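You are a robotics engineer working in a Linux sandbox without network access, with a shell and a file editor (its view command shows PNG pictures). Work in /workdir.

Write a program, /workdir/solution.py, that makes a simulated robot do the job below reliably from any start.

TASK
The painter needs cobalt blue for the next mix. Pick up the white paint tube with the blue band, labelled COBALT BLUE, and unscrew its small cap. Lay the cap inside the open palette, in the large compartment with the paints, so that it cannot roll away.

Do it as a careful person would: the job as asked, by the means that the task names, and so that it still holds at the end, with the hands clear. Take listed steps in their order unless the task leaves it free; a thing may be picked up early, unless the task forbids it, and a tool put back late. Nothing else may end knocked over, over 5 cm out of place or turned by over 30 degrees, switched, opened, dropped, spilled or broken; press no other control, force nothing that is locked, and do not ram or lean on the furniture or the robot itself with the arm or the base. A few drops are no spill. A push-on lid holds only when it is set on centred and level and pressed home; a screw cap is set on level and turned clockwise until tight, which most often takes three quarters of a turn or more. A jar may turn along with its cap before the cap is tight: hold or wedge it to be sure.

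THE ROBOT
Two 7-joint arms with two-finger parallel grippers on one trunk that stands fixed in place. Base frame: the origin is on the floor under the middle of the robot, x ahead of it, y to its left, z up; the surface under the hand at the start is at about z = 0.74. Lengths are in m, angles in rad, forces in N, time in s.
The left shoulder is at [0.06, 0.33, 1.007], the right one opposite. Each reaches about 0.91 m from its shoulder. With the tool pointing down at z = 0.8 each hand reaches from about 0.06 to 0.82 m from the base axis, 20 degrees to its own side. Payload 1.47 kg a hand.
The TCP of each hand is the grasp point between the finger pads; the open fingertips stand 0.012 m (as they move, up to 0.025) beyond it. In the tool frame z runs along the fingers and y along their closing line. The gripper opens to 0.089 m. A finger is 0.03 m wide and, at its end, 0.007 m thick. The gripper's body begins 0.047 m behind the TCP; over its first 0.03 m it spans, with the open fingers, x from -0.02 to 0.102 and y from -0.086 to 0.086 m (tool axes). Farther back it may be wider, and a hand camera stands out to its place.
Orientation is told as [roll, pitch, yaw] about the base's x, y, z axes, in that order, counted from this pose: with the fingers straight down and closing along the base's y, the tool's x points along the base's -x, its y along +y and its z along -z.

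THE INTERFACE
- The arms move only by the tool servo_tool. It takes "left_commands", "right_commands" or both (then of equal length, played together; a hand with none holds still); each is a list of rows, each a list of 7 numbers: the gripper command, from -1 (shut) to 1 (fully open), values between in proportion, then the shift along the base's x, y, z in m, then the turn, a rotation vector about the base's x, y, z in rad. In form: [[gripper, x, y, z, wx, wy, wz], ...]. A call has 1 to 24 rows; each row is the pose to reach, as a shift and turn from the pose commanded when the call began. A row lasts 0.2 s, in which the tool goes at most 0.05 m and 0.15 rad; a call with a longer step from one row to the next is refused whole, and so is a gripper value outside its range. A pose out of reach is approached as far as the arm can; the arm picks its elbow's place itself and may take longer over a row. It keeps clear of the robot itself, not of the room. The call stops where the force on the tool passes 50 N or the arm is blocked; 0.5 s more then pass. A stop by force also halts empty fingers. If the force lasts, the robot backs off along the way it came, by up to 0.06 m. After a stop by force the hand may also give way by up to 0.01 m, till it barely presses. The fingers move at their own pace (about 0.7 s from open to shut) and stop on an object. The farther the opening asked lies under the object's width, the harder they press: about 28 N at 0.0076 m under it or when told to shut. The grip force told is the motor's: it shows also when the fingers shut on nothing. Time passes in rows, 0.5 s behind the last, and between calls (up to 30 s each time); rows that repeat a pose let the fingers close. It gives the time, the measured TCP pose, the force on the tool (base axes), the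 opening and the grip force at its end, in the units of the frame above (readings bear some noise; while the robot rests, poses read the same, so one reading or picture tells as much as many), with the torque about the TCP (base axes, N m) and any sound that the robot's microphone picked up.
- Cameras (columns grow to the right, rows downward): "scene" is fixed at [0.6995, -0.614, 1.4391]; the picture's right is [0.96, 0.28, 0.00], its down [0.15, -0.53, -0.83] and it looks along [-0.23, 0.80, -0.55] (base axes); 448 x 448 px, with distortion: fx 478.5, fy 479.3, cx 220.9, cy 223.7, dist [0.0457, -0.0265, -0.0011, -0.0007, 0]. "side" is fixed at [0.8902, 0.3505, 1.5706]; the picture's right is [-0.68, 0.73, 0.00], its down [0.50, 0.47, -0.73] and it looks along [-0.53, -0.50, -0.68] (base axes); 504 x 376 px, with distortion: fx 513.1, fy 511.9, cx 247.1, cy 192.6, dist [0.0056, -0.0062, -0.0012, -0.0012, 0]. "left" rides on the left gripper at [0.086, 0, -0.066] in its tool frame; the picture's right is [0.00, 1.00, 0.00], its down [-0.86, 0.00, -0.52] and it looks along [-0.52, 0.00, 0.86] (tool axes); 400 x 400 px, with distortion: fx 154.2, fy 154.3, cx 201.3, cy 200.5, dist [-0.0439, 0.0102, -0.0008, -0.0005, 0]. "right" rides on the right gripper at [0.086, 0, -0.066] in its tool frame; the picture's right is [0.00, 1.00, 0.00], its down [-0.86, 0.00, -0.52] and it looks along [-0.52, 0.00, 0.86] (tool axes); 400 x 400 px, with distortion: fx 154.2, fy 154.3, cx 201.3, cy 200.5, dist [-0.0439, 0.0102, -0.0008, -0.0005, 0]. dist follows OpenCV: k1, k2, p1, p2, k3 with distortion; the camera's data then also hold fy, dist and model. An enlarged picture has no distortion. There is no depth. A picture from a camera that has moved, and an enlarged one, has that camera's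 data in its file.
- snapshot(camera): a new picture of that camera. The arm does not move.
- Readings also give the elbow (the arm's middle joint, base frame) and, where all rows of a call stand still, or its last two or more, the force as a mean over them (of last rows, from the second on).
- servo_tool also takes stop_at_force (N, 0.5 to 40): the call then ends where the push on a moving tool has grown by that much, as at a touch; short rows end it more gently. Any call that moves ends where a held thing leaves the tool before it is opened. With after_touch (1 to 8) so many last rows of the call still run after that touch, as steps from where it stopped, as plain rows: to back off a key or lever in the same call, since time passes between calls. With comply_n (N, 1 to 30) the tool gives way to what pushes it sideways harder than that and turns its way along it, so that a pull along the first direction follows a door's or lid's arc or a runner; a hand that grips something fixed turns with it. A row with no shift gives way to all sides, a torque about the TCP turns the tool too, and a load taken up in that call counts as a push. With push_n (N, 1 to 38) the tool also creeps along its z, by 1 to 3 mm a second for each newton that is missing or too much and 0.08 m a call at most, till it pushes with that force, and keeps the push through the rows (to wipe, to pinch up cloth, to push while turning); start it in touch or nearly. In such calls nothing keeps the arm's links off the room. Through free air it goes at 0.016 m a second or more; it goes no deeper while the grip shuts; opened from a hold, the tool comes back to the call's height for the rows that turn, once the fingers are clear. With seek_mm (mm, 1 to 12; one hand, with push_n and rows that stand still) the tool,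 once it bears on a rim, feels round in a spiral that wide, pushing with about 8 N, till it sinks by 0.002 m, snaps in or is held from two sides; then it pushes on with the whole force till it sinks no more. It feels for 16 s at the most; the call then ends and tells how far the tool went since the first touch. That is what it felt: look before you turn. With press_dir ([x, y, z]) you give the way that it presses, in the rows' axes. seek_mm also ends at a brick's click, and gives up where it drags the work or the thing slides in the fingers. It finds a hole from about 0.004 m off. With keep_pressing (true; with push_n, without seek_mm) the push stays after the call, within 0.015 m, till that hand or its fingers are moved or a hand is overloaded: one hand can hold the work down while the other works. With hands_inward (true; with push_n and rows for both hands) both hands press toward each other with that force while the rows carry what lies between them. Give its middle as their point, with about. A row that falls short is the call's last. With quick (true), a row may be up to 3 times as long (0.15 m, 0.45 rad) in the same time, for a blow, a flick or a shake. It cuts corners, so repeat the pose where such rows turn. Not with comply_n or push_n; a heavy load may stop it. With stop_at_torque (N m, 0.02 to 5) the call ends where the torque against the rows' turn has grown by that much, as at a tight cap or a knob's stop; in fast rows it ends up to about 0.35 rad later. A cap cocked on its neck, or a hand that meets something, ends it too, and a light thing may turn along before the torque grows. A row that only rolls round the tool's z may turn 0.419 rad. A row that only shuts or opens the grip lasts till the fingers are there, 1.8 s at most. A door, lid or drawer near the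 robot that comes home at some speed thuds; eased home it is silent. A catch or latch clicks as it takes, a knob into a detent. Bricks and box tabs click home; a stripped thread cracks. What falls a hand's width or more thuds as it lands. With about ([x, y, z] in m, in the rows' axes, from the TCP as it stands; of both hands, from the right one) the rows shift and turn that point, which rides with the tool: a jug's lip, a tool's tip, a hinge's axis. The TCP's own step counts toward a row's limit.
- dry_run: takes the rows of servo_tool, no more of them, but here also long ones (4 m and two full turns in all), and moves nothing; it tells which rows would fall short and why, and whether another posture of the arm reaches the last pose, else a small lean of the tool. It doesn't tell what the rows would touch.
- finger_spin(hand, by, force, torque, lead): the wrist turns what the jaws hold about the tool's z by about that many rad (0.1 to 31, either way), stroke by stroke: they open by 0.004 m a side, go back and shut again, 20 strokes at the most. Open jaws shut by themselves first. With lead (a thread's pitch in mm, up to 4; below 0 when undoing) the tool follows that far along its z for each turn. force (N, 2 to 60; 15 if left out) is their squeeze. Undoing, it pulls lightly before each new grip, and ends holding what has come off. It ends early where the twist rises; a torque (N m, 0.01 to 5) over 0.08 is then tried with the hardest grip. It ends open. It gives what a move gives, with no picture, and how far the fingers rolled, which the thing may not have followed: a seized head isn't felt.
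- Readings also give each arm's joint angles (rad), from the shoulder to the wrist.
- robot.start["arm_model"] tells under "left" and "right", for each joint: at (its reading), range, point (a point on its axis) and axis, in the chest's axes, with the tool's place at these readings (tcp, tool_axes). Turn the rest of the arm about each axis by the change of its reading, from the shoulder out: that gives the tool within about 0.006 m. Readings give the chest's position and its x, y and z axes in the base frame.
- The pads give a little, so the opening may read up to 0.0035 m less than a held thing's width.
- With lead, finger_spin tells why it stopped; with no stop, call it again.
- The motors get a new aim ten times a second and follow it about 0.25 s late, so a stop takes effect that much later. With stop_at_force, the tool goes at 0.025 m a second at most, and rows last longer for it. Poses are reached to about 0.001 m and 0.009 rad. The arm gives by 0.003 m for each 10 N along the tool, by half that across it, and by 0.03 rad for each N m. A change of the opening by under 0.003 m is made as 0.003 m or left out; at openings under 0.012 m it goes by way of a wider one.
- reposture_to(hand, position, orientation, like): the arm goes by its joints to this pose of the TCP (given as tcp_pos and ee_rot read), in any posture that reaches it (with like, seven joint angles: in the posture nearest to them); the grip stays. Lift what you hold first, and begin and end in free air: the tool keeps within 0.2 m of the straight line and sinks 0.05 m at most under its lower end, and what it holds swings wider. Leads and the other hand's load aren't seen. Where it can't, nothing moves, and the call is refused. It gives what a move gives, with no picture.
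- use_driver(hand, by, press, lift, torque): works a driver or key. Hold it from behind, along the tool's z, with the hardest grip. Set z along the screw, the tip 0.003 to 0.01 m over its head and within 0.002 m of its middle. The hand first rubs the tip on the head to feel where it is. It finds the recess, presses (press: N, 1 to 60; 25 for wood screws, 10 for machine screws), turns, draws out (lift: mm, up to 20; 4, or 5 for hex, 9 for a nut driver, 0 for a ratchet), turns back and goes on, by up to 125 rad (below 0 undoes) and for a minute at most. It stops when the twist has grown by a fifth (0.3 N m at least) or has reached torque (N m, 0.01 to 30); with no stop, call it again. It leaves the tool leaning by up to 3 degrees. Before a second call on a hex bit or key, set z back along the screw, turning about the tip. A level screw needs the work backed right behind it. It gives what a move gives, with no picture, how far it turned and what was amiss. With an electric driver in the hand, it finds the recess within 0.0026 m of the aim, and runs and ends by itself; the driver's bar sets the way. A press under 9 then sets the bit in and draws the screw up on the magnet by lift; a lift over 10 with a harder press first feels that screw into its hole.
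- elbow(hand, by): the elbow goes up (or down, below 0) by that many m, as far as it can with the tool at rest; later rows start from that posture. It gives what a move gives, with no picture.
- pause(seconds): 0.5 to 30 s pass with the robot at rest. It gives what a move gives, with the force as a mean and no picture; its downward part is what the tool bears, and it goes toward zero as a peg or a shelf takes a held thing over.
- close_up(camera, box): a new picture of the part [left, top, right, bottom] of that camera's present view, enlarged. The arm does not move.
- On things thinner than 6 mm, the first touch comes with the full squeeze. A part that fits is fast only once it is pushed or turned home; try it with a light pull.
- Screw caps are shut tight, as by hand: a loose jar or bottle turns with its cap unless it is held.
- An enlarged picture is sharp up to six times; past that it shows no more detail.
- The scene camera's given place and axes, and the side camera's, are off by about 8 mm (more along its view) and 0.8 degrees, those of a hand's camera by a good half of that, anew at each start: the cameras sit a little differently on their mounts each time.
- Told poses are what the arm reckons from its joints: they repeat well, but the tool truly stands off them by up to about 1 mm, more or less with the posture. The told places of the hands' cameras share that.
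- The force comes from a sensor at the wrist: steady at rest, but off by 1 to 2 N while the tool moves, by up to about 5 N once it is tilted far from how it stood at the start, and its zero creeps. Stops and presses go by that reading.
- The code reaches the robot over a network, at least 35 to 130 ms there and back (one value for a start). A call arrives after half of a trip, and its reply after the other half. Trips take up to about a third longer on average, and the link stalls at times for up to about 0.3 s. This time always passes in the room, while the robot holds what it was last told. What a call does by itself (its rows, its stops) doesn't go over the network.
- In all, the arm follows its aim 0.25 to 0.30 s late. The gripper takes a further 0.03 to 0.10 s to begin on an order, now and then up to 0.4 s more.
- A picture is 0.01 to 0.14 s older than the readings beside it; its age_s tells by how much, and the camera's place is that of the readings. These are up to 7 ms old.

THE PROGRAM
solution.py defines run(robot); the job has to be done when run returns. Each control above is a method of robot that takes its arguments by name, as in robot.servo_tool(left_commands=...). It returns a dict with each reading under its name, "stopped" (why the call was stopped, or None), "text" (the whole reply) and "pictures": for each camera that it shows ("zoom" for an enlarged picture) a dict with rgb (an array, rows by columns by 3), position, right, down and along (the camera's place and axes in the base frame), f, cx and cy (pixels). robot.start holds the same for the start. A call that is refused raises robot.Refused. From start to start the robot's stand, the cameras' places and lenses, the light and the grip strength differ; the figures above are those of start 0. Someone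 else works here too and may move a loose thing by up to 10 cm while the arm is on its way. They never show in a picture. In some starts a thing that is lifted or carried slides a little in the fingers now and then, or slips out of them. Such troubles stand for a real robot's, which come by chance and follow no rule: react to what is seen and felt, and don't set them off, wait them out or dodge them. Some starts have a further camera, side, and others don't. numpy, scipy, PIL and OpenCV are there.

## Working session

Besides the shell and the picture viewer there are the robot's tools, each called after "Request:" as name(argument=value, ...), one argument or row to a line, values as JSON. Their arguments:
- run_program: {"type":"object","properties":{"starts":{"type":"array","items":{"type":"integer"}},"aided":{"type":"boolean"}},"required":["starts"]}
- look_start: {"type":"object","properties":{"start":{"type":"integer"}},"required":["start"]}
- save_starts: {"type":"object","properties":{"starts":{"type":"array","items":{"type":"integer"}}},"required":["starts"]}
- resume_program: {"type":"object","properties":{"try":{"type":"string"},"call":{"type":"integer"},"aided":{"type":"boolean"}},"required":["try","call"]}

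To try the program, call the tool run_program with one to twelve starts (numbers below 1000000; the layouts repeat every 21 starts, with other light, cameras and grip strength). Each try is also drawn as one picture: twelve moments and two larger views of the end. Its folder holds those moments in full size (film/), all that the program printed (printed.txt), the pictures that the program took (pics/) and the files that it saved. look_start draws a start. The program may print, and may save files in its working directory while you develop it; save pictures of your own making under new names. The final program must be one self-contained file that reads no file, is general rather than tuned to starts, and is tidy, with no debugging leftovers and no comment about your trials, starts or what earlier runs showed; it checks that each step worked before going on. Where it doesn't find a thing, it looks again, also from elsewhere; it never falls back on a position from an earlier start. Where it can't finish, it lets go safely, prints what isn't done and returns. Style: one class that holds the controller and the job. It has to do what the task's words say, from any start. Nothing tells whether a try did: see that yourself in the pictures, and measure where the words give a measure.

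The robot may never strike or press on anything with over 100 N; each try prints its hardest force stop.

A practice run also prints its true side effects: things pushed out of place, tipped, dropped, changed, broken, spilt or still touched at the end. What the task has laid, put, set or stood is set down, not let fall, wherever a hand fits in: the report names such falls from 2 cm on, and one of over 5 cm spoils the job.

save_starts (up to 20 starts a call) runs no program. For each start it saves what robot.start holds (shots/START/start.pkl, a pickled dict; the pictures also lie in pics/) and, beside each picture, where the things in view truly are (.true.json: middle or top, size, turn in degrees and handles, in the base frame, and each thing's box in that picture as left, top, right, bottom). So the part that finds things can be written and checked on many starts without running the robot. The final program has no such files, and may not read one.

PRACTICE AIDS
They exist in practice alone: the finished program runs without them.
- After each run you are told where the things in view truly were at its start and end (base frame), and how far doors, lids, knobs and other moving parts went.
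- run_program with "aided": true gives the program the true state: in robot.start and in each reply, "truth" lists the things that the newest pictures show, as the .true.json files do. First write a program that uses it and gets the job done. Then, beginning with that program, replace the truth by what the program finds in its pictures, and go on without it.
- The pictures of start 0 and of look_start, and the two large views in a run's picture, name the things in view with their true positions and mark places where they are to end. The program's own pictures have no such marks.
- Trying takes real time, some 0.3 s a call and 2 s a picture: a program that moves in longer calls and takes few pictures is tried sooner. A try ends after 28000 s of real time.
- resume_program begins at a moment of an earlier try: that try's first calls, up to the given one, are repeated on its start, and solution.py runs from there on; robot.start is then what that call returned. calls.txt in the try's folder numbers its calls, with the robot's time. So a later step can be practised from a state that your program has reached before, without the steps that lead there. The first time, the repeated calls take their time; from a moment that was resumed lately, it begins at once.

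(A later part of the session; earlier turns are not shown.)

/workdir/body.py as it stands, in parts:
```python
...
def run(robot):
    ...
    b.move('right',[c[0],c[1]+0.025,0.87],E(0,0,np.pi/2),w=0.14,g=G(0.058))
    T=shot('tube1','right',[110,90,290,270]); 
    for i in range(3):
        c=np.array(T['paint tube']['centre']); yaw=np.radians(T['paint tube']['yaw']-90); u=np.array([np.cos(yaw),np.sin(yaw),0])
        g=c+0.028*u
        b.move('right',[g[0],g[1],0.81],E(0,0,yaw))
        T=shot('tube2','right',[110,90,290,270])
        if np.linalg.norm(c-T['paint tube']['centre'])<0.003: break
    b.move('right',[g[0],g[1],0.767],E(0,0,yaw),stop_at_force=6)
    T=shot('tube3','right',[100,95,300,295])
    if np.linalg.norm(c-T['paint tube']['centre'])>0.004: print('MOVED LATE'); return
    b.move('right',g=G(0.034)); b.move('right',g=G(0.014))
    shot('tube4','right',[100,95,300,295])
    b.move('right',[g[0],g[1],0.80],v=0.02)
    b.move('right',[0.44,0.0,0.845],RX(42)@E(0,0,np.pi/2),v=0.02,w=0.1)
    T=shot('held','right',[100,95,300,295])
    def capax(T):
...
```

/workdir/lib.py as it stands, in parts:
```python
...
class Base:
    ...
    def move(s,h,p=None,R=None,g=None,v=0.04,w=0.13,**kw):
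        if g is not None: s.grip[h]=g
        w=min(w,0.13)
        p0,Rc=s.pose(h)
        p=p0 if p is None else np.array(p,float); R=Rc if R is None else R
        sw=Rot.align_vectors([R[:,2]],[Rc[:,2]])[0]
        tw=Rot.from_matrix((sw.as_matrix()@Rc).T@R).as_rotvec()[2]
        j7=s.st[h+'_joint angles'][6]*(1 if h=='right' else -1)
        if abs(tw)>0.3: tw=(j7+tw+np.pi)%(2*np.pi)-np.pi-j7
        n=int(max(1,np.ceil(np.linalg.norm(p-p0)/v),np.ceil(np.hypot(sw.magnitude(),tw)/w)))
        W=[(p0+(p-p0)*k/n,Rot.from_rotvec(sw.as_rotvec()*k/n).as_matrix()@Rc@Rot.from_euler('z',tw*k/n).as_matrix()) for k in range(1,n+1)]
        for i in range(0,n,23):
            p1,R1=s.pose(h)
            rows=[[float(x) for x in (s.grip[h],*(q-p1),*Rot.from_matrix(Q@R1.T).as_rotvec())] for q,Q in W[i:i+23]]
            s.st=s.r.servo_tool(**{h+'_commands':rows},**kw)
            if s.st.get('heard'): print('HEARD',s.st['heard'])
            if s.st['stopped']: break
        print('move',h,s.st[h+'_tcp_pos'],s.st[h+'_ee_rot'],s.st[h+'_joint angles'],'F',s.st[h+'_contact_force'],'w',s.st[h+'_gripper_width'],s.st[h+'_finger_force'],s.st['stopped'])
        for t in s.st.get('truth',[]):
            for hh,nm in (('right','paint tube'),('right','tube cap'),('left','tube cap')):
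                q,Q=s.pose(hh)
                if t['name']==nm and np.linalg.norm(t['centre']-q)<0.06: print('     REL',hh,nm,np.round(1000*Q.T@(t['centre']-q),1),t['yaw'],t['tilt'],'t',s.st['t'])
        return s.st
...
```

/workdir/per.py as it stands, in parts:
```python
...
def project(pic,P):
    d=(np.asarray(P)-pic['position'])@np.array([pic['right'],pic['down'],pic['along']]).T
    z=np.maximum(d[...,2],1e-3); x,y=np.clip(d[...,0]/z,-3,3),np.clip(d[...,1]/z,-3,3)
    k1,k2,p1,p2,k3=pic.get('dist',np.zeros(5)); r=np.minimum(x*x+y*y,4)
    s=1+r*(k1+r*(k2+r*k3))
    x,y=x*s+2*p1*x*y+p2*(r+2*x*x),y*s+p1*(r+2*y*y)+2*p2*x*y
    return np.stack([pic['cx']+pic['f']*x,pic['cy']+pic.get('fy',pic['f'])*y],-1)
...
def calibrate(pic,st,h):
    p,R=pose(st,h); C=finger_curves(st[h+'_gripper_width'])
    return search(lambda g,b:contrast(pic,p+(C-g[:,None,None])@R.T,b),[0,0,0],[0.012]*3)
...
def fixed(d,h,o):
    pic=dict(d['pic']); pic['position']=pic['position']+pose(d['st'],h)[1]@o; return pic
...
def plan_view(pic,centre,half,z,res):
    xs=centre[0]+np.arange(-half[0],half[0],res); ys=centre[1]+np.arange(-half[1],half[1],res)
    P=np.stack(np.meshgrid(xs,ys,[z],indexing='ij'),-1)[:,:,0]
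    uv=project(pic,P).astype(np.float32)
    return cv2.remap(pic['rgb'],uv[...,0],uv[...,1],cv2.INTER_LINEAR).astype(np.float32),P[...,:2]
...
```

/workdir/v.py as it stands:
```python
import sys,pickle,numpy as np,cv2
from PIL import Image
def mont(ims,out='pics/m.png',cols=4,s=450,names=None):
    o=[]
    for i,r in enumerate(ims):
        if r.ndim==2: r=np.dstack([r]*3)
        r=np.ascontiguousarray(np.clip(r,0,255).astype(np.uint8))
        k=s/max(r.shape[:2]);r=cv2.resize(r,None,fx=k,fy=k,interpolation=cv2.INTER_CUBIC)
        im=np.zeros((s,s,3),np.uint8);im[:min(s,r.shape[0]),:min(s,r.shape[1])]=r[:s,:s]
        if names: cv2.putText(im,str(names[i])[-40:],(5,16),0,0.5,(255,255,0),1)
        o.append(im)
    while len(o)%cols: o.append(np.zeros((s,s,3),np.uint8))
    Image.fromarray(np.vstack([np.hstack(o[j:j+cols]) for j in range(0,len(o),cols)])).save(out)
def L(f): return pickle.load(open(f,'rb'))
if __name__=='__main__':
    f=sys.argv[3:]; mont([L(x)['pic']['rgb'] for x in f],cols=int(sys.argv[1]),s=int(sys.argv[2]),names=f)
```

View /workdir/pics/m.png

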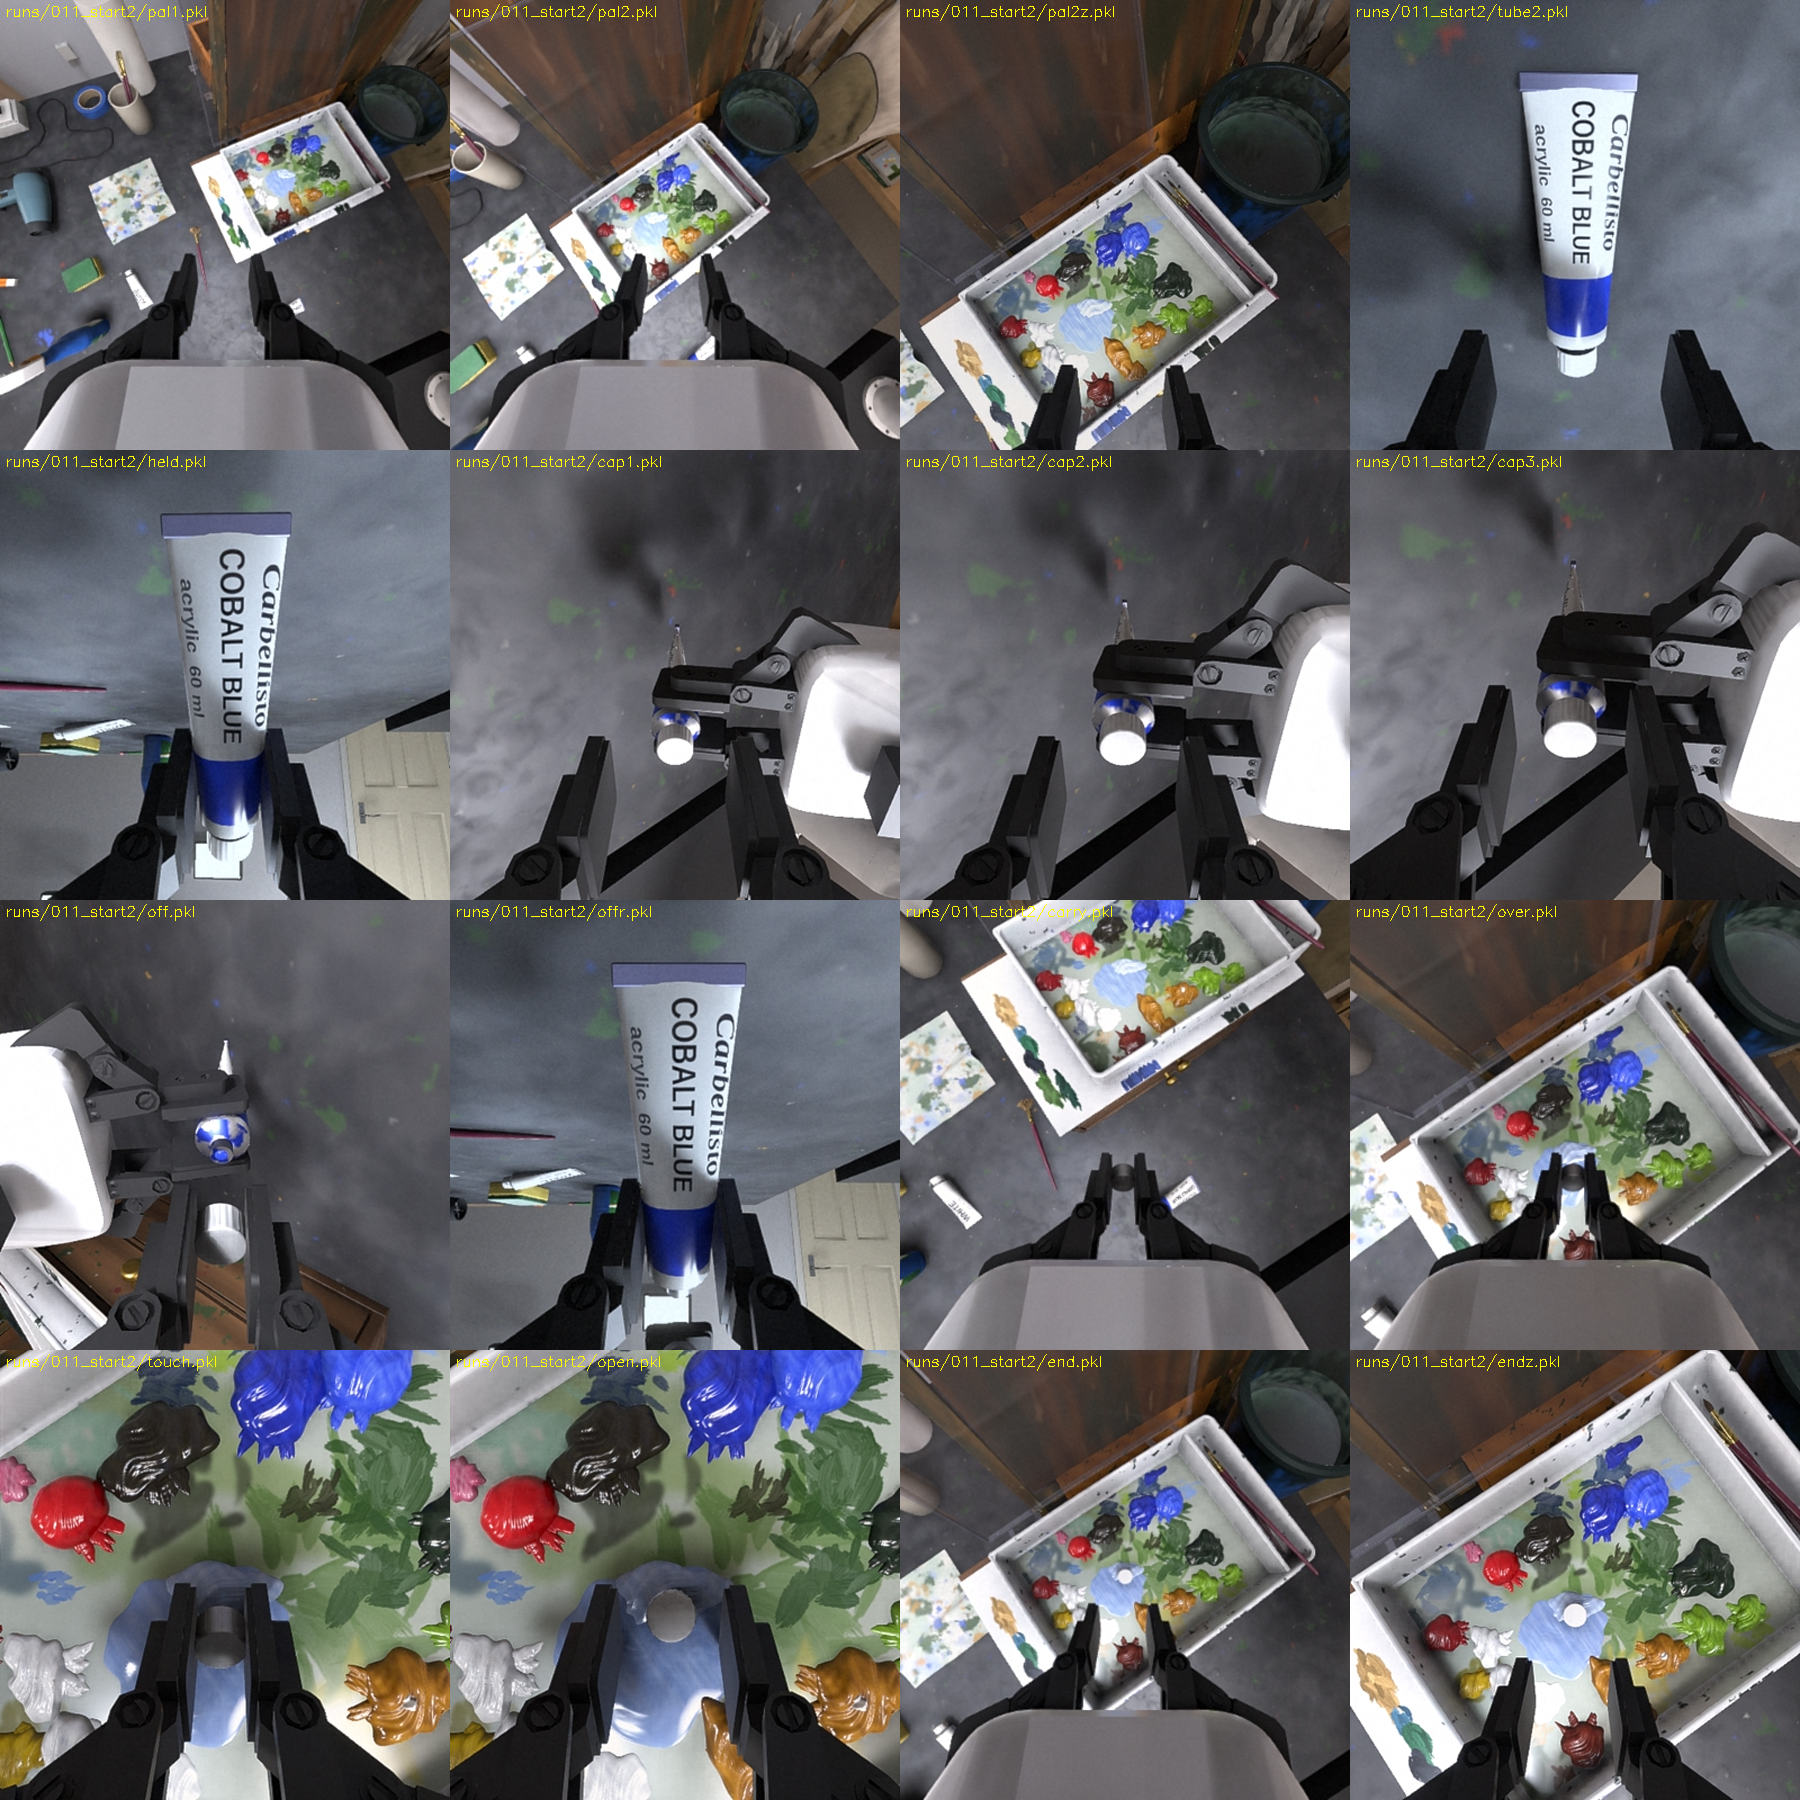

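View /workdir/start0/pics/000_scene.png

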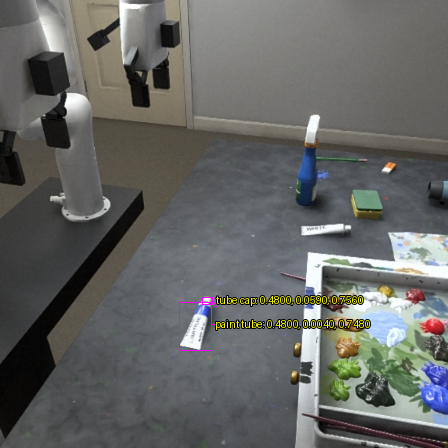

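```bash
cd /workdir; grep -h "REL right paint" runs/011_start{2,3,7}/printed.txt | awk '{$1=$1};1' | uniq -w 48 | head -70; python3 - <<'E'
from per import *; from v import *
def T(d): return {t['name']:t for t in d['truth']}
ims=[];nm=[]
for run in ('009_start0','011_start3','011_start5'):
    d=L(f'runs/{run}/pal1.pkl'); o=calibrate(d['pic'],d['st'],'left')[0]
    for n in ('pal1','pal2'):
        d=L(f'runs/{run}/{n}.pkl'); pic=fixed(d,'left',o); c=T(d)['palette']['centre']; print(T(d)['palette'])
        im,XY=plan_view(pic,c,(0.2,0.2),0.925,0.4/600); im=im.astype(np.uint8).copy()
        for k in range(0,600,75): im[k,::4]=0; im[::4,k]=0
        ims.append(im); nm.append(run+n)
mont(ims,cols=3,s=600,names=nm)
E
```

```text
REL right paint tube [27.7 -0.4 18.5] -180.0 82 t 28.2
REL right paint tube [27.7 -0.5 18.4] -180.0 82 t 29.3
REL right paint tube [27.6 0.6 18.7] -179.0 82 t 30.4
REL right paint tube [27.6 0.1 18.6] -179.0 82 t 31.5
REL right paint tube [27.2 0.7 18.5] -179.0 40 t 33.8
REL right paint tube [26.9 1.1 18.8] -179.0 40 t 36.7
REL right paint tube [26.7 0.8 18.8] -180.0 39 t 45.1
REL right paint tube [27.3 0.9 19.3] -180.0 39 t 46.4
REL right paint tube [27.7 0.7 18.8] -180.0 38 t 96.5
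REL right paint tube [27.1 0.5 19.5] -180.0 38 t 98.1
REL right paint tube [26.9 0.5 19.3] 180.0 80 t 100.5
REL right paint tube [28. 0.2 18.6] -180.0 82 t 103.4
REL right paint tube [28. 1.2 18.6] -180.0 82 t 104.4
REL right paint tube [28. 0.1 18.8] -180.0 82 t 27.6
REL right paint tube [28.4 -0.2 18.4] -180.0 82 t 28.6
REL right paint tube [27.7 -0.3 18.9] -180.0 82 t 29.6
REL right paint tube [27.3 -0. 18.6] -180.0 82 t 30.6
REL right paint tube [27.8 0.3 18.2] 179.0 40 t 33.0
REL right paint tube [27.5 0.3 18.4] 179.0 40 t 35.3
REL right paint tube [27.7 0.1 18.1] 179.0 40 t 36.3
REL right paint tube [27.6 0.1 18.2] 179.0 40 t 37.8
REL right paint tube [27.7 0.1 18.1] 179.0 40 t 38.8
REL right paint tube [27.6 0.1 18.2] 179.0 40 t 39.8
REL right paint tube [27.5 0.2 19.1] 179.0 40 t 43.0
REL right paint tube [27.2 0.3 18.5] 179.0 40 t 43.8
REL right paint tube [28. -0. 19.] 179.0 39 t 93.3
REL right paint tube [28. -0. 19.] 179.0 39 t 94.8
REL right paint tube [28. -0.4 17.2] -180.0 82 t 26.6
REL right paint tube [27.6 -0. 18. ] -180.0 82 t 27.6
REL right paint tube [27.5 0.1 18.2] -180.0 82 t 28.6
REL right paint tube [27.1 0.4 17.9] -180.0 82 t 29.7
REL right paint tube [27.1 0.2 17.9] -180.0 40 t 31.8
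REL right paint tube [26.9 0.1 17.7] -180.0 40 t 33.9
REL right paint tube [27. 0.2 17.5] -180.0 40 t 34.9
REL right paint tube [26.8 0.2 17.7] -180.0 40 t 36.4
REL right paint tube [26.8 0.2 17.6] -180.0 41 t 39.3
REL right paint tube [27.6 0. 18.1] -180.0 41 t 42.4
REL right paint tube [27.2 0.1 17.3] -180.0 41 t 43.9
REL right paint tube [27.1 0.3 17.7] 180.0 40 t 93.0
REL right paint tube [27.2 0.2 18.4] 180.0 81 t 96.8
REL right paint tube [27.1 0.3 18.1] 179.0 82 t 99.4
REL right paint tube [26.8 -0. 18.1] 179.0 82 t 100.4
{'name': 'palette', 'centre': [0.812, -0.121, 0.909], 'size': [0.214, 0.312, 0.033], 'yaw': -175.0, 'tilt': 0, 'foot_top_z': [0.892, 0.925]}
{'name': 'palette', 'centre': [0.812, -0.121, 0.909], 'size': [0.214, 0.312, 0.033], 'yaw': -175.0, 'tilt': 0, 'foot_top_z': [0.892, 0.925]}
{'name': 'palette', 'centre': [0.812, -0.121, 0.909], 'size': [0.214, 0.312, 0.033], 'yaw': -175.0, 'tilt': 0, 'foot_top_z': [0.892, 0.925]}
{'name': 'palette', 'centre': [0.812, -0.121, 0.909], 'size': [0.214, 0.312, 0.033], 'yaw': -175.0, 'tilt': 0, 'foot_top_z': [0.892, 0.925]}
{'name': 'palette', 'centre': [0.762, -0.121, 0.909], 'size': [0.214, 0.312, 0.033], 'yaw': -175.0, 'tilt': 0, 'foot_top_z': [0.892, 0.925]}
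{'name': 'palette', 'centre': [0.762, -0.121, 0.909], 'size': [0.214, 0.312, 0.033], 'yaw': -175.0, 'tilt': 0, 'foot_top_z': [0.892, 0.925]}
```

View /workdir/pics/m.png

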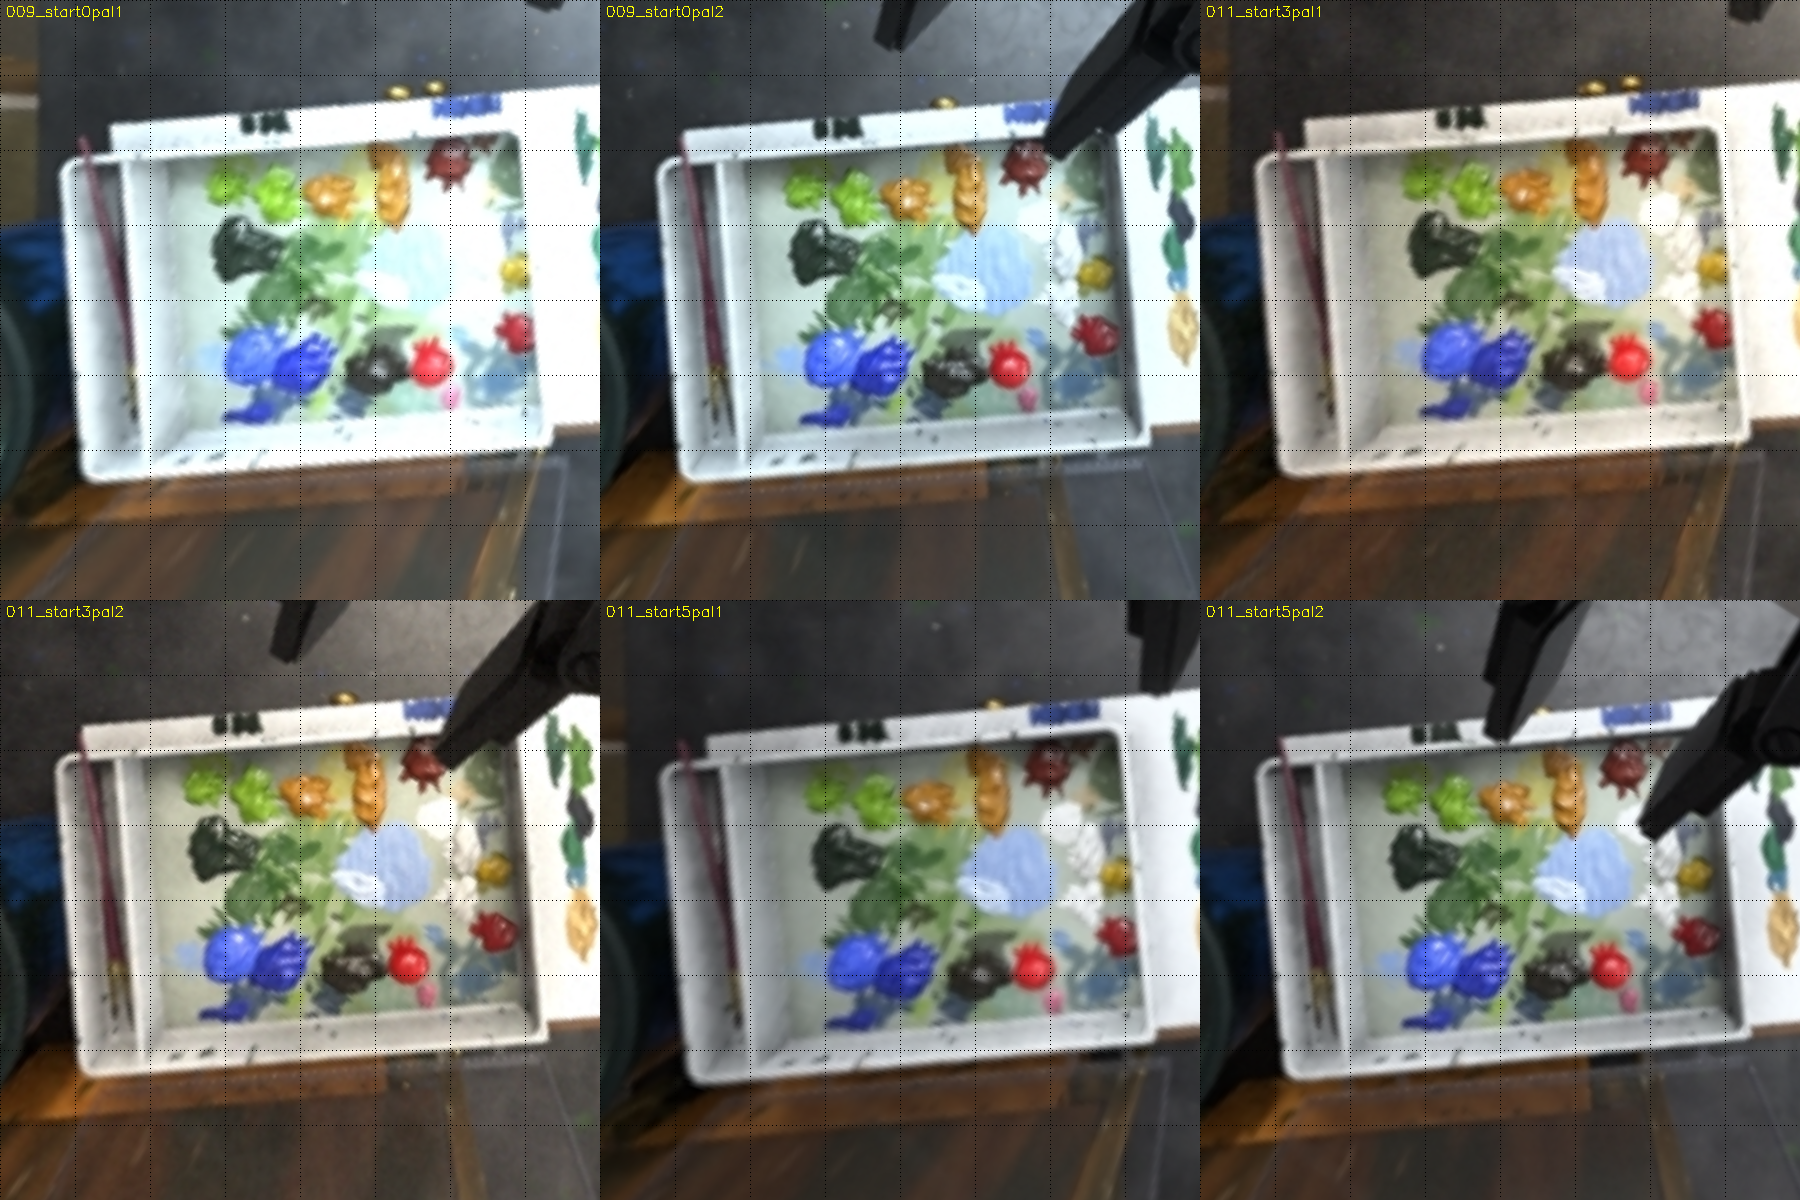

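```bash
cd /workdir; for i in 1 2 3 4 5 6 7; do echo $i; grep -B6 "^SPIN" runs/011_start$i/printed.txt | grep "^move right" | sed 's/.*F/F/'; done; grep "^move left" runs/011_start2/printed.txt | cut -c1-200; grep -A12 "SHOT offr" runs/011_start3/printed.txt | cut -c1-400; grep "^SPIN" runs/011_start2/printed.txt
```

```text
1
F [0.8, -0.7, -0.7] w 0.0263 12.5 None
2
F [-0.6, 0.0, -0.7] w 0.0268 10.5 None
3
F [0.6, 0.5, -1.6] w 0.0276 10.1 None
4
F [0.0, 0.0, -0.4] w 0.0267 12.8 None
5
F [1.0, -1.1, 0.5] w 0.028 7.4 None
6
F [-0.5, 0.4, -0.9] w 0.0272 10.4 None
7
F [-0.1, -0.3, -2.7] w 0.0276 8.6 None
move left [0.3558, 0.1639, 1.1243] [0.0, 0.0, 0.0] [1.091, -0.503, -0.412, 2.014, -0.194, 1.593, -2.421] F [0.0, 0.0, 0.1] w 0.04 0.0 None
move left [0.6198, 0.1202, 1.15] [-0.002, 0.695, 2.782] [0.604, -0.077, -0.237, 1.901, -0.035, 0.62, 0.024] F [-0.1, 0.1, 0.0] w 0.04 0.0 None
move left [0.6606, -0.0593, 1.1208] [0.004, 0.703, 2.569] [0.719, 0.344, -0.176, 1.47, 0.105, 0.632, -0.061] F [-0.1, 0.3, 0.2] w 0.04 0.1 None
move left [0.4397, 0.2789, 1.049] [0.702, 0.0, 3.14] [0.302, -0.311, -0.494, 2.206, 0.555, 1.375, -0.319] F [-0.2, 0.2, -0.1] w 0.04 0.1 None
move left [0.4691, 0.0749, 0.9084] [0.693, 0.0, -3.138] [0.545, 0.021, -0.208, 2.321, 0.986, 0.813, -0.372] F [-0.1, 0.4, 0.0] w 0.04 0.1 None
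move left [0.4388, 0.0542, 0.8845] [0.7, 0.007, -3.138] [0.588, 0.009, -0.157, 2.414, 1.1, 0.714, -0.435] F [-0.4, 0.1, -0.1] w 0.04 0.1 None
move left [0.4387, 0.0399, 0.8685] [0.7, 0.007, -3.14] [0.604, 0.065, -0.134, 2.395, 1.162, 0.681, -0.475] F [-0.4, 0.3, -0.1] w 0.04 0.2 None
move left [0.4388, 0.0395, 0.8686] [0.7, 0.007, -3.14] [0.604, 0.065, -0.134, 2.395, 1.164, 0.681, -0.473] F [-0.5, 0.4, 0.0] w 0.022 0.1 None
move left [0.4388, 0.0395, 0.8687] [0.7, 0.007, -3.14] [0.604, 0.065, -0.134, 2.395, 1.164, 0.681, -0.473] F [-0.5, 0.5, 0.0] w 0.0172 27.5 None
move left [0.4388, 0.0395, 0.8688] [0.426, -0.562, -2.266] [0.607, 0.063, -0.134, 2.393, 1.152, 0.675, 0.541] F [-0.7, 0.3, 0.1] w 0.0172 27.1 None
move left [0.4371, 0.0716, 0.9066] [-0.695, -0.039, -0.035] [0.389, -0.068, -0.009, 2.429, 1.018, 0.77, 2.716] F [-0.6, 0.1, -0.4] w 0.0172 28.0 None
move left [0.437, 0.2013, 0.9065] [-0.694, -0.038, -0.037] [0.201, -0.143, -0.192, 2.485, 0.843, 0.979, 2.55] F [-0.4, 0.2, -0.4] w 0.0172 28.8 None
move left [0.4372, 0.2008, 0.9066] [0.536, -0.466, -2.482] [0.29, -0.147, -0.274, 2.485, 0.833, 0.967, 0.258] F [-0.5, 0.0, -0.3] w 0.0172 27.9 None
move left [0.5467, 0.0491, 0.9801] [0.002, 0.618, 2.619] [0.435, -0.021, 0.091, 2.299, 0.007, 0.246, -0.003] F [-0.2, 0.4, -0.1] w 0.0172 27.7 None
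move left [0.7474, -0.0712, 0.9696] [0.002, 0.6, 2.613] [0.48, 0.794, 0.077, 1.129, -0.077, 0.621, 0.035] F [-0.3, -0.1, -0.5] w 0.0172 27.9 None
move left [0.7476, -0.071, 0.9271] [0.004, 0.607, 2.613] [0.478, 0.826, 0.073, 1.201, -0.082, 0.508, 0.042] F [-0.5, -0.3, 0.7] w 0.0172 28.2 stopped in row 14 (left hand): the force on the tool chang
move left [0.7476, -0.0709, 0.9269] [0.005, 0.607, 2.613] [0.478, 0.826, 0.073, 1.203, -0.082, 0.508, 0.042] F [-0.5, -0.1, 0.0] w 0.0352 0.1 None
move left [0.716, -0.051, 0.9998] [0.005, 0.609, 2.615] [0.461, 0.604, 0.087, 1.361, -0.072, 0.571, 0.035] F [-0.4, -0.3, 0.4] w 0.0352 0.1 None
SHOT offr
   TRUE paint tube [0.44, -0.005, 0.815] 179.0 39
   TRUE tube cap [0.44, 0.062, 0.897] 177.0 40
   TRUE palette [0.812, -0.121, 0.909] -175.0 0
move left [0.4404, 0.2025, 0.9098] [-0.69, -0.023, -0.04] [0.211, -0.131, -0.206, 2.457, 0.82, 1.0, 2.574] F [1.1, -0.3, 0.0] w 0.0173 26.8 None
     REL right paint tube [28. -0. 19.] 179.0 39 t 94.8
     REL left tube cap [ 0.3  0.  16.6] 177.0 40 t 94.8
move right [0.4747, 0.0268, 0.7986] [-0.002, -0.117, 1.569] [0.806, 0.443, -0.124, 1.995, 0.237, 0.642, 2.084] F [0.3, -0.5, 0.1] w 0.0228 0.1 stopped in row 7 (right hand): the held thing left the tool; the commanded pose is now the measured one
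     REL left tube cap [ 0.4 -0.3 16.7] 177.0 40 t 96.7
SHOT down
   TRUE paint tube [0.473, -0.02, 0.748] 158.0 82
   TRUE tube cap [0.44, 0.191, 0.897] 177.0 40
   TRUE palette [0.812, -0.121, 0.909] -175.0 0
SPIN {'stopped': 'it has come off its thread and is still held', 't': 94.7, 'left_tcp_pos': [0.438, 0.0448, 0.8758], 'left_ee_rot': [-0.695, -0.039, -0.035], 'left_contact_force': [-0.3, 0.1, -0.3], 'left_ft_torque': [-0.04, -0.03, 0.03], 'left_gripper_width': 0.0172, 'left_finger_force': 28.4, 'left_joint angles': [0.431, 0.037, 0.028, 2.405, 1.124, 0.684, 2.648], 'right_tcp_pos': [0.4395, 0.0032, 0.8466], 'right_ee_rot': [-0.005, -0.731, 1.578], 'right_contact_force': [-0.3, -0.2, -1.2], 'right_ft_torque': [0.12, -0.01, -0.01], 'right_gripper_width': 0.0268, 'right_finger_force': 10.8, 'right_joint angles': [0.318, 0.188, 0.253, 2.325, 1.264, 0.586, 1.042], 'fingers rolled': -11.519, 'strokes': 5}
```

```bash
cd /workdir; cat > main.py <<'E'
"""Unscrew the cap of the cobalt blue tube and lay it in the palette's large compartment.

The right hand holds the tube by its blue band while the left hand unscrews the cap.
Things are found by fitting their outlines to the pictures. Units are m, rad and N.
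"""
import cv2
import numpy as np
from scipy import ndimage
from scipy.spatial.transform import Rotation

TABLE_Z = 0.74
UP = np.array([0.0, 0.0, 1.0])

# The robot
FINGERS_DOWN = np.diag([-1.0, 1.0, -1.0])
FULL_OPENING = 0.089
PINCH_HEIGHT = 0.027        # of the TCP, when the fingertips just clear the surface
SHOULDER = {"left": (0.06, 0.33), "right": (0.06, -0.33)}
PARK = {"left": (0.42, 0.32, 1.08), "right": (0.36, -0.28, 1.05)}
NEAR_BOX = [105, 95, 295, 285]
WIDE_BOX = [70, 30, 330, 290]

# The tube and its cap
TUBE_PITCH = 0.137          # slope of its axis as it lies
BAND_HEIGHT = 0.0117        # of the band's middle as it lies
BAND_TO_CAP_TOP = 0.035
CAP_RADIUS = 0.0088
TUBE_WIDTHS = (0.0235, 0.033)
CAP_WIDTHS = (0.008, 0.0225)
FIRM_OPENING = 0.014
GENTLE_FORCE = 11.0         # holds the open tube without pressing paint out

# The palette
PALETTE_HALF = np.array([0.107, 0.156])
PALETTE_DEPTH = 0.028
RIM_WIDTH = 0.006
BRUSH_SLOT = 0.044


class CapJob:
    """Controller and job."""

    def __init__(self, robot):
        self.robot = robot
        self.state = robot.start
        self.opening = {hand: FULL_OPENING for hand in PARK}
        self.mount = {hand: np.zeros(3) for hand in PARK}
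        self.mount_score = {hand: 0.5 for hand in PARK}
        self.palette = None
        self.tube_rest = None
        self.cap_turned = False
        self.cap_off = False
        self.cap_hand = "left"

    # ---------------------------------------------------------------- geometry

    @staticmethod
    def turn(axes, angles):
        return Rotation.from_euler(axes, angles).as_matrix()

    def pointing_down(self, yaw, pitch=0.0):
        return self.turn("yz", [pitch, yaw]) @ FINGERS_DOWN

    def reaching_out(self, hand, point, lean):
        """Fingers leaning away from the shoulder, the camera above them looking down."""
        dx, dy = np.subtract(point[:2], SHOULDER[hand])
        return self.pointing_down(np.arctan2(dy, dx) + np.pi, lean)

    def placed(self, curves, poses, axis):
        """The curves at each of the poses (x, y, z, angle about the axis)."""
        turns = self.turn(axis, poses[:, 3:])
        return curves @ turns.transpose(0, 2, 1)[:, None] + poses[:, None, None, :3]

    @staticmethod
    def finger_outline(width):
        inner, outer = width / 2, width / 2 + 0.007
        tip = np.sqrt(0.055 ** 2 - (inner - 0.009) ** 2) - 0.030
        edges = (((0.015, outer, tip - 0.008), (0.015, outer, tip - 0.002)),
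                 ((0.0143, outer - 0.001, tip - 0.0007), (0.0143, inner + 0.002, tip - 0.0007)),
                 ((0.012, inner, tip), (-0.012, inner, tip)),
                 ((-0.015, inner, tip - 0.003), (-0.015, inner, tip - 0.025)))
        return np.array([(np.linspace(a, b, 7) * [1, side, 1])[::-side]
                         for side in (1, -1) for a, b in edges])

    def tube_outline(self):
        """Sides and band edges of the lying tube, from the band's middle, the cap toward +x."""
        def surface(along, around):
            along, around = np.broadcast_arrays(along, around)
            return np.c_[along, (0.0143 - 0.066 * along) * np.cos(around),
                         (0.0110 + 0.120 * along) * np.sin(around)]

        arc = np.linspace(0.4, np.pi - 0.4, 9)
        curves = [surface(-0.0125, arc[::-1]), surface(0.0125, arc)]
        for ends in ((-0.072, -0.043), (-0.043, -0.014)):
            stretch = np.linspace(*ends, 9)
            curves += [surface(stretch[::-1], 0.0), surface(stretch, np.pi)]
        return np.array(curves) @ self.turn("y", -TUBE_PITCH).T

    @staticmethod
    def cap_outline(axes):
        """Edge of the cap's top, for a view along the z of these axes."""
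        around = np.linspace(2 * np.pi, 0, 33)
        return CAP_RADIUS * np.c_[np.cos(around), np.sin(around)][None] @ axes[:, :2].T

    @staticmethod
    def rim_outline():
        corners = np.array([[1, 1, 0], [-1, 1, 0], [-1, -1, 0], [1, -1, 0], [1, 1, 0]])
        sides = np.linspace(corners[:-1], corners[1:], 11, axis=1)
        return np.concatenate([sides * [*PALETTE_HALF, 0],
                               sides[:, ::-1] * [*(PALETTE_HALF - RIM_WIDTH), 0]])

    # ---------------------------------------------------------------- pictures

    def look(self, camera, box=None):
        if box is None:
            picture = dict(self.robot.snapshot(camera=camera)["pictures"][camera])
        else:
            picture = dict(self.robot.close_up(camera=camera, box=box)["pictures"]["zoom"])
        if camera in self.mount:
            picture.update(hand=camera, tool_axes=self.pose(camera)[1])
        return picture

    def eye(self, picture):
        """The camera's place, corrected for how it sits on its mount."""
        place = np.array(picture["position"])
        if "hand" in picture:
            return place + picture["tool_axes"] @ self.mount[picture["hand"]]
        return place

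    def project(self, picture, points):
        axes = np.array([picture["right"], picture["down"], picture["along"]])
        seen = (points - self.eye(picture)) @ axes.T
        depth = np.maximum(seen[..., 2], 1e-3)
        x, y = np.clip(seen[..., 0] / depth, -3, 3), np.clip(seen[..., 1] / depth, -3, 3)
        k1, k2, p1, p2, k3 = picture.get("dist", np.zeros(5))
        r2 = np.minimum(x * x + y * y, 4)
        radial = 1 + r2 * (k1 + r2 * (k2 + r2 * k3))
        u = x * radial + 2 * p1 * x * y + p2 * (r2 + 2 * x * x)
        v = y * radial + 2 * p2 * x * y + p1 * (r2 + 2 * y * y)
        return np.stack([picture["cx"] + picture["f"] * u,
                         picture["cy"] + picture.get("fy", picture["f"]) * v], -1)

    def plan_view(self, picture, centre, half, cell):
        """The picture laid on the level square round centre, and each cell's place."""
        steps = np.arange(-half, half, cell)
        places = centre + np.stack(np.meshgrid(steps, steps, [0.0], indexing="ij"), -1)[:, :, 0]
        pixels = self.project(picture, places).astype(np.float32)
        plan = cv2.remap(np.ascontiguousarray(picture["rgb"]), pixels, None, cv2.INTER_LINEAR)
        return plan.astype(np.float32), places

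    def contrast(self, picture, curves, blur):
        """For each set of curves, how clearly the picture is whiter to their left (-1 to 1)."""
        distance = np.linalg.norm(curves[:, 0, 0].mean(0) - self.eye(picture))
        sigma = max(1.0, blur * picture["f"] / distance)
        whiteness = np.log(picture["rgb"].min(2).astype(np.float32) + 25)
        slopes = np.gradient(cv2.GaussianBlur(whiteness, (0, 0), sigma) * sigma * 5)
        pixels = self.project(picture, curves)
        steps = np.diff(pixels, axis=-2)
        middles = np.moveaxis(pixels[..., :-1, :] + steps / 2, -1, 0)[::-1]
        steps /= np.linalg.norm(steps, axis=-1, keepdims=True) + 1e-9
        down, right = (ndimage.map_coordinates(slope, middles, order=1) for slope in slopes)
        return np.tanh(right * steps[..., 1] - down * steps[..., 0]).mean((1, 2))

    def fit(self, pictures, outline, guess, span, lever=0.05, steps=(0.0015, 0.0005, 0.00015)):
        """Search, coarse to fine, for the x, y, z (and angle) at which an outline fits best."""
        best, span = np.array(guess, float), np.array(span, float)
        for step in steps:
            strides = step * np.array([1, 1, 1, 1 / lever])[:len(best)]
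            ranges = [np.arange(-n, n + 1) for n in np.ceil(span / strides)]
            grid = best + strides * np.stack(np.meshgrid(*ranges), -1).reshape(-1, len(best))
            scores = np.concatenate([
                np.mean([self.contrast(p, outline(part), 0.7 * step) for p in pictures], 0)
                for part in np.array_split(grid, len(grid) // 15000 + 1)])
            best, span = grid[scores.argmax()], np.minimum(span, 1.3 * strides)
        return scores.max(), best

    def calibrate(self, hand):
        """Learn how a hand's camera sits from where it sees its own empty fingers."""
        place, axes = self.pose(hand)
        fingers = self.finger_outline(self.state[hand + "_gripper_width"])
        score, shift = self.fit([self.look(hand, [120, 150, 280, 310])],
                                lambda g: place + (fingers - g[:, None, None]) @ axes.T,
                                np.zeros(3), [0.015] * 3)
        if score > self.mount_score[hand]:
            self.mount_score[hand], self.mount[hand] = score, shift

    # ---------------------------------------------------------------- seeing the palette

    def paints_in(self, picture, height):
        """Where red, yellow, green and blue paint lie together, taken to be at this height."""
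        cell = 0.004
        plan, places = self.plan_view(picture, [0.7, 0.0, height], 0.7, cell)
        hue, saturation, value = cv2.split(cv2.cvtColor(plan / 255, cv2.COLOR_RGB2HSV))
        vivid = (saturation > 0.4) & (value > 0.4)
        together = np.ones(hue.shape)
        for colour in (355, 40, 85, 230):
            paint = vivid & (abs((hue - colour + 180) % 360 - 180) < 20)
            together *= ndimage.gaussian_filter(paint.astype(float), 0.07 / cell) ** 0.25
        return places.reshape(-1, 3)[together.argmax()] if together.max() > 0.004 else None

    def agreement(self, pictures, centre):
        """Correlation of two pictures' colours on the level square round centre."""
        tints = []
        for picture in pictures:
            plan = self.plan_view(picture, centre, 0.08, 0.002)[0]
            tint = (plan - plan.mean(2, keepdims=True)) / (plan.mean(2, keepdims=True) + 60)
            tints.append((tint - tint.mean((0, 1))).ravel())
        return tints[0] @ tints[1] / (np.prod(np.linalg.norm(tints, axis=1)) + 1e-9)

    def palette_in(self, pictures):
        """The palette as two pictures of its paints show it, or None."""
        eye = self.eye(pictures[-1])
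        ray = self.paints_in(pictures[-1], TABLE_Z + 0.1) - eye
        heights = TABLE_Z + np.arange(0, 0.26, 0.003)
        paints = max((eye + ray * (z - eye[2]) / ray[2] for z in heights),
                     key=lambda point: self.agreement(pictures, point))
        rim = self.rim_outline()

        def outline(poses):
            return self.placed(rim, poses, "z")

        _, rough = self.fit(pictures, outline, [*(paints + PALETTE_DEPTH * UP), 0],
                            [0.045, 0.045, 0, np.pi / 2], 0.15, [0.005])
        score, pose = self.fit(pictures, outline, rough,
                               [0.014, 0.014, 0.012, 0.04], 0.15, [0.002, 0.0007])
        if score < 0.2 or self.agreement(pictures, paints) < 0.6:
            return None
        floor, axes = pose[:3] - PALETTE_DEPTH * UP, self.turn("z", pose[3])
        toward_paints = axes[:, 1] * np.sign((paints - floor) @ axes[:, 1])
        return {"middle": floor + toward_paints * BRUSH_SLOT / 2, "axes": axes,
                "half": PALETTE_HALF - [0, BRUSH_SLOT / 2], "pictures": pictures}

    def outside_compartment(self, points):
        """Level distance beyond the large compartment's walls; negative inside them."""
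        local = (points - self.palette["middle"]) @ self.palette["axes"]
        return (abs(local[..., :2]) - self.palette["half"]).max(-1)

    def free_spot(self):
        """A place well inside the large compartment, away from the heaps of paint."""
        cell, middle = 0.002, self.palette["middle"]
        plan, places = self.plan_view(self.palette["pictures"][-1], middle, 0.1, cell)
        shade = np.log(plan + 25)
        shade = np.linalg.norm(shade - np.median(shade, (0, 1)), axis=2)
        cost = ndimage.gaussian_filter(shade ** 2, 0.014 / cell)
        cost[self.outside_compartment(places) > -0.085] = np.inf
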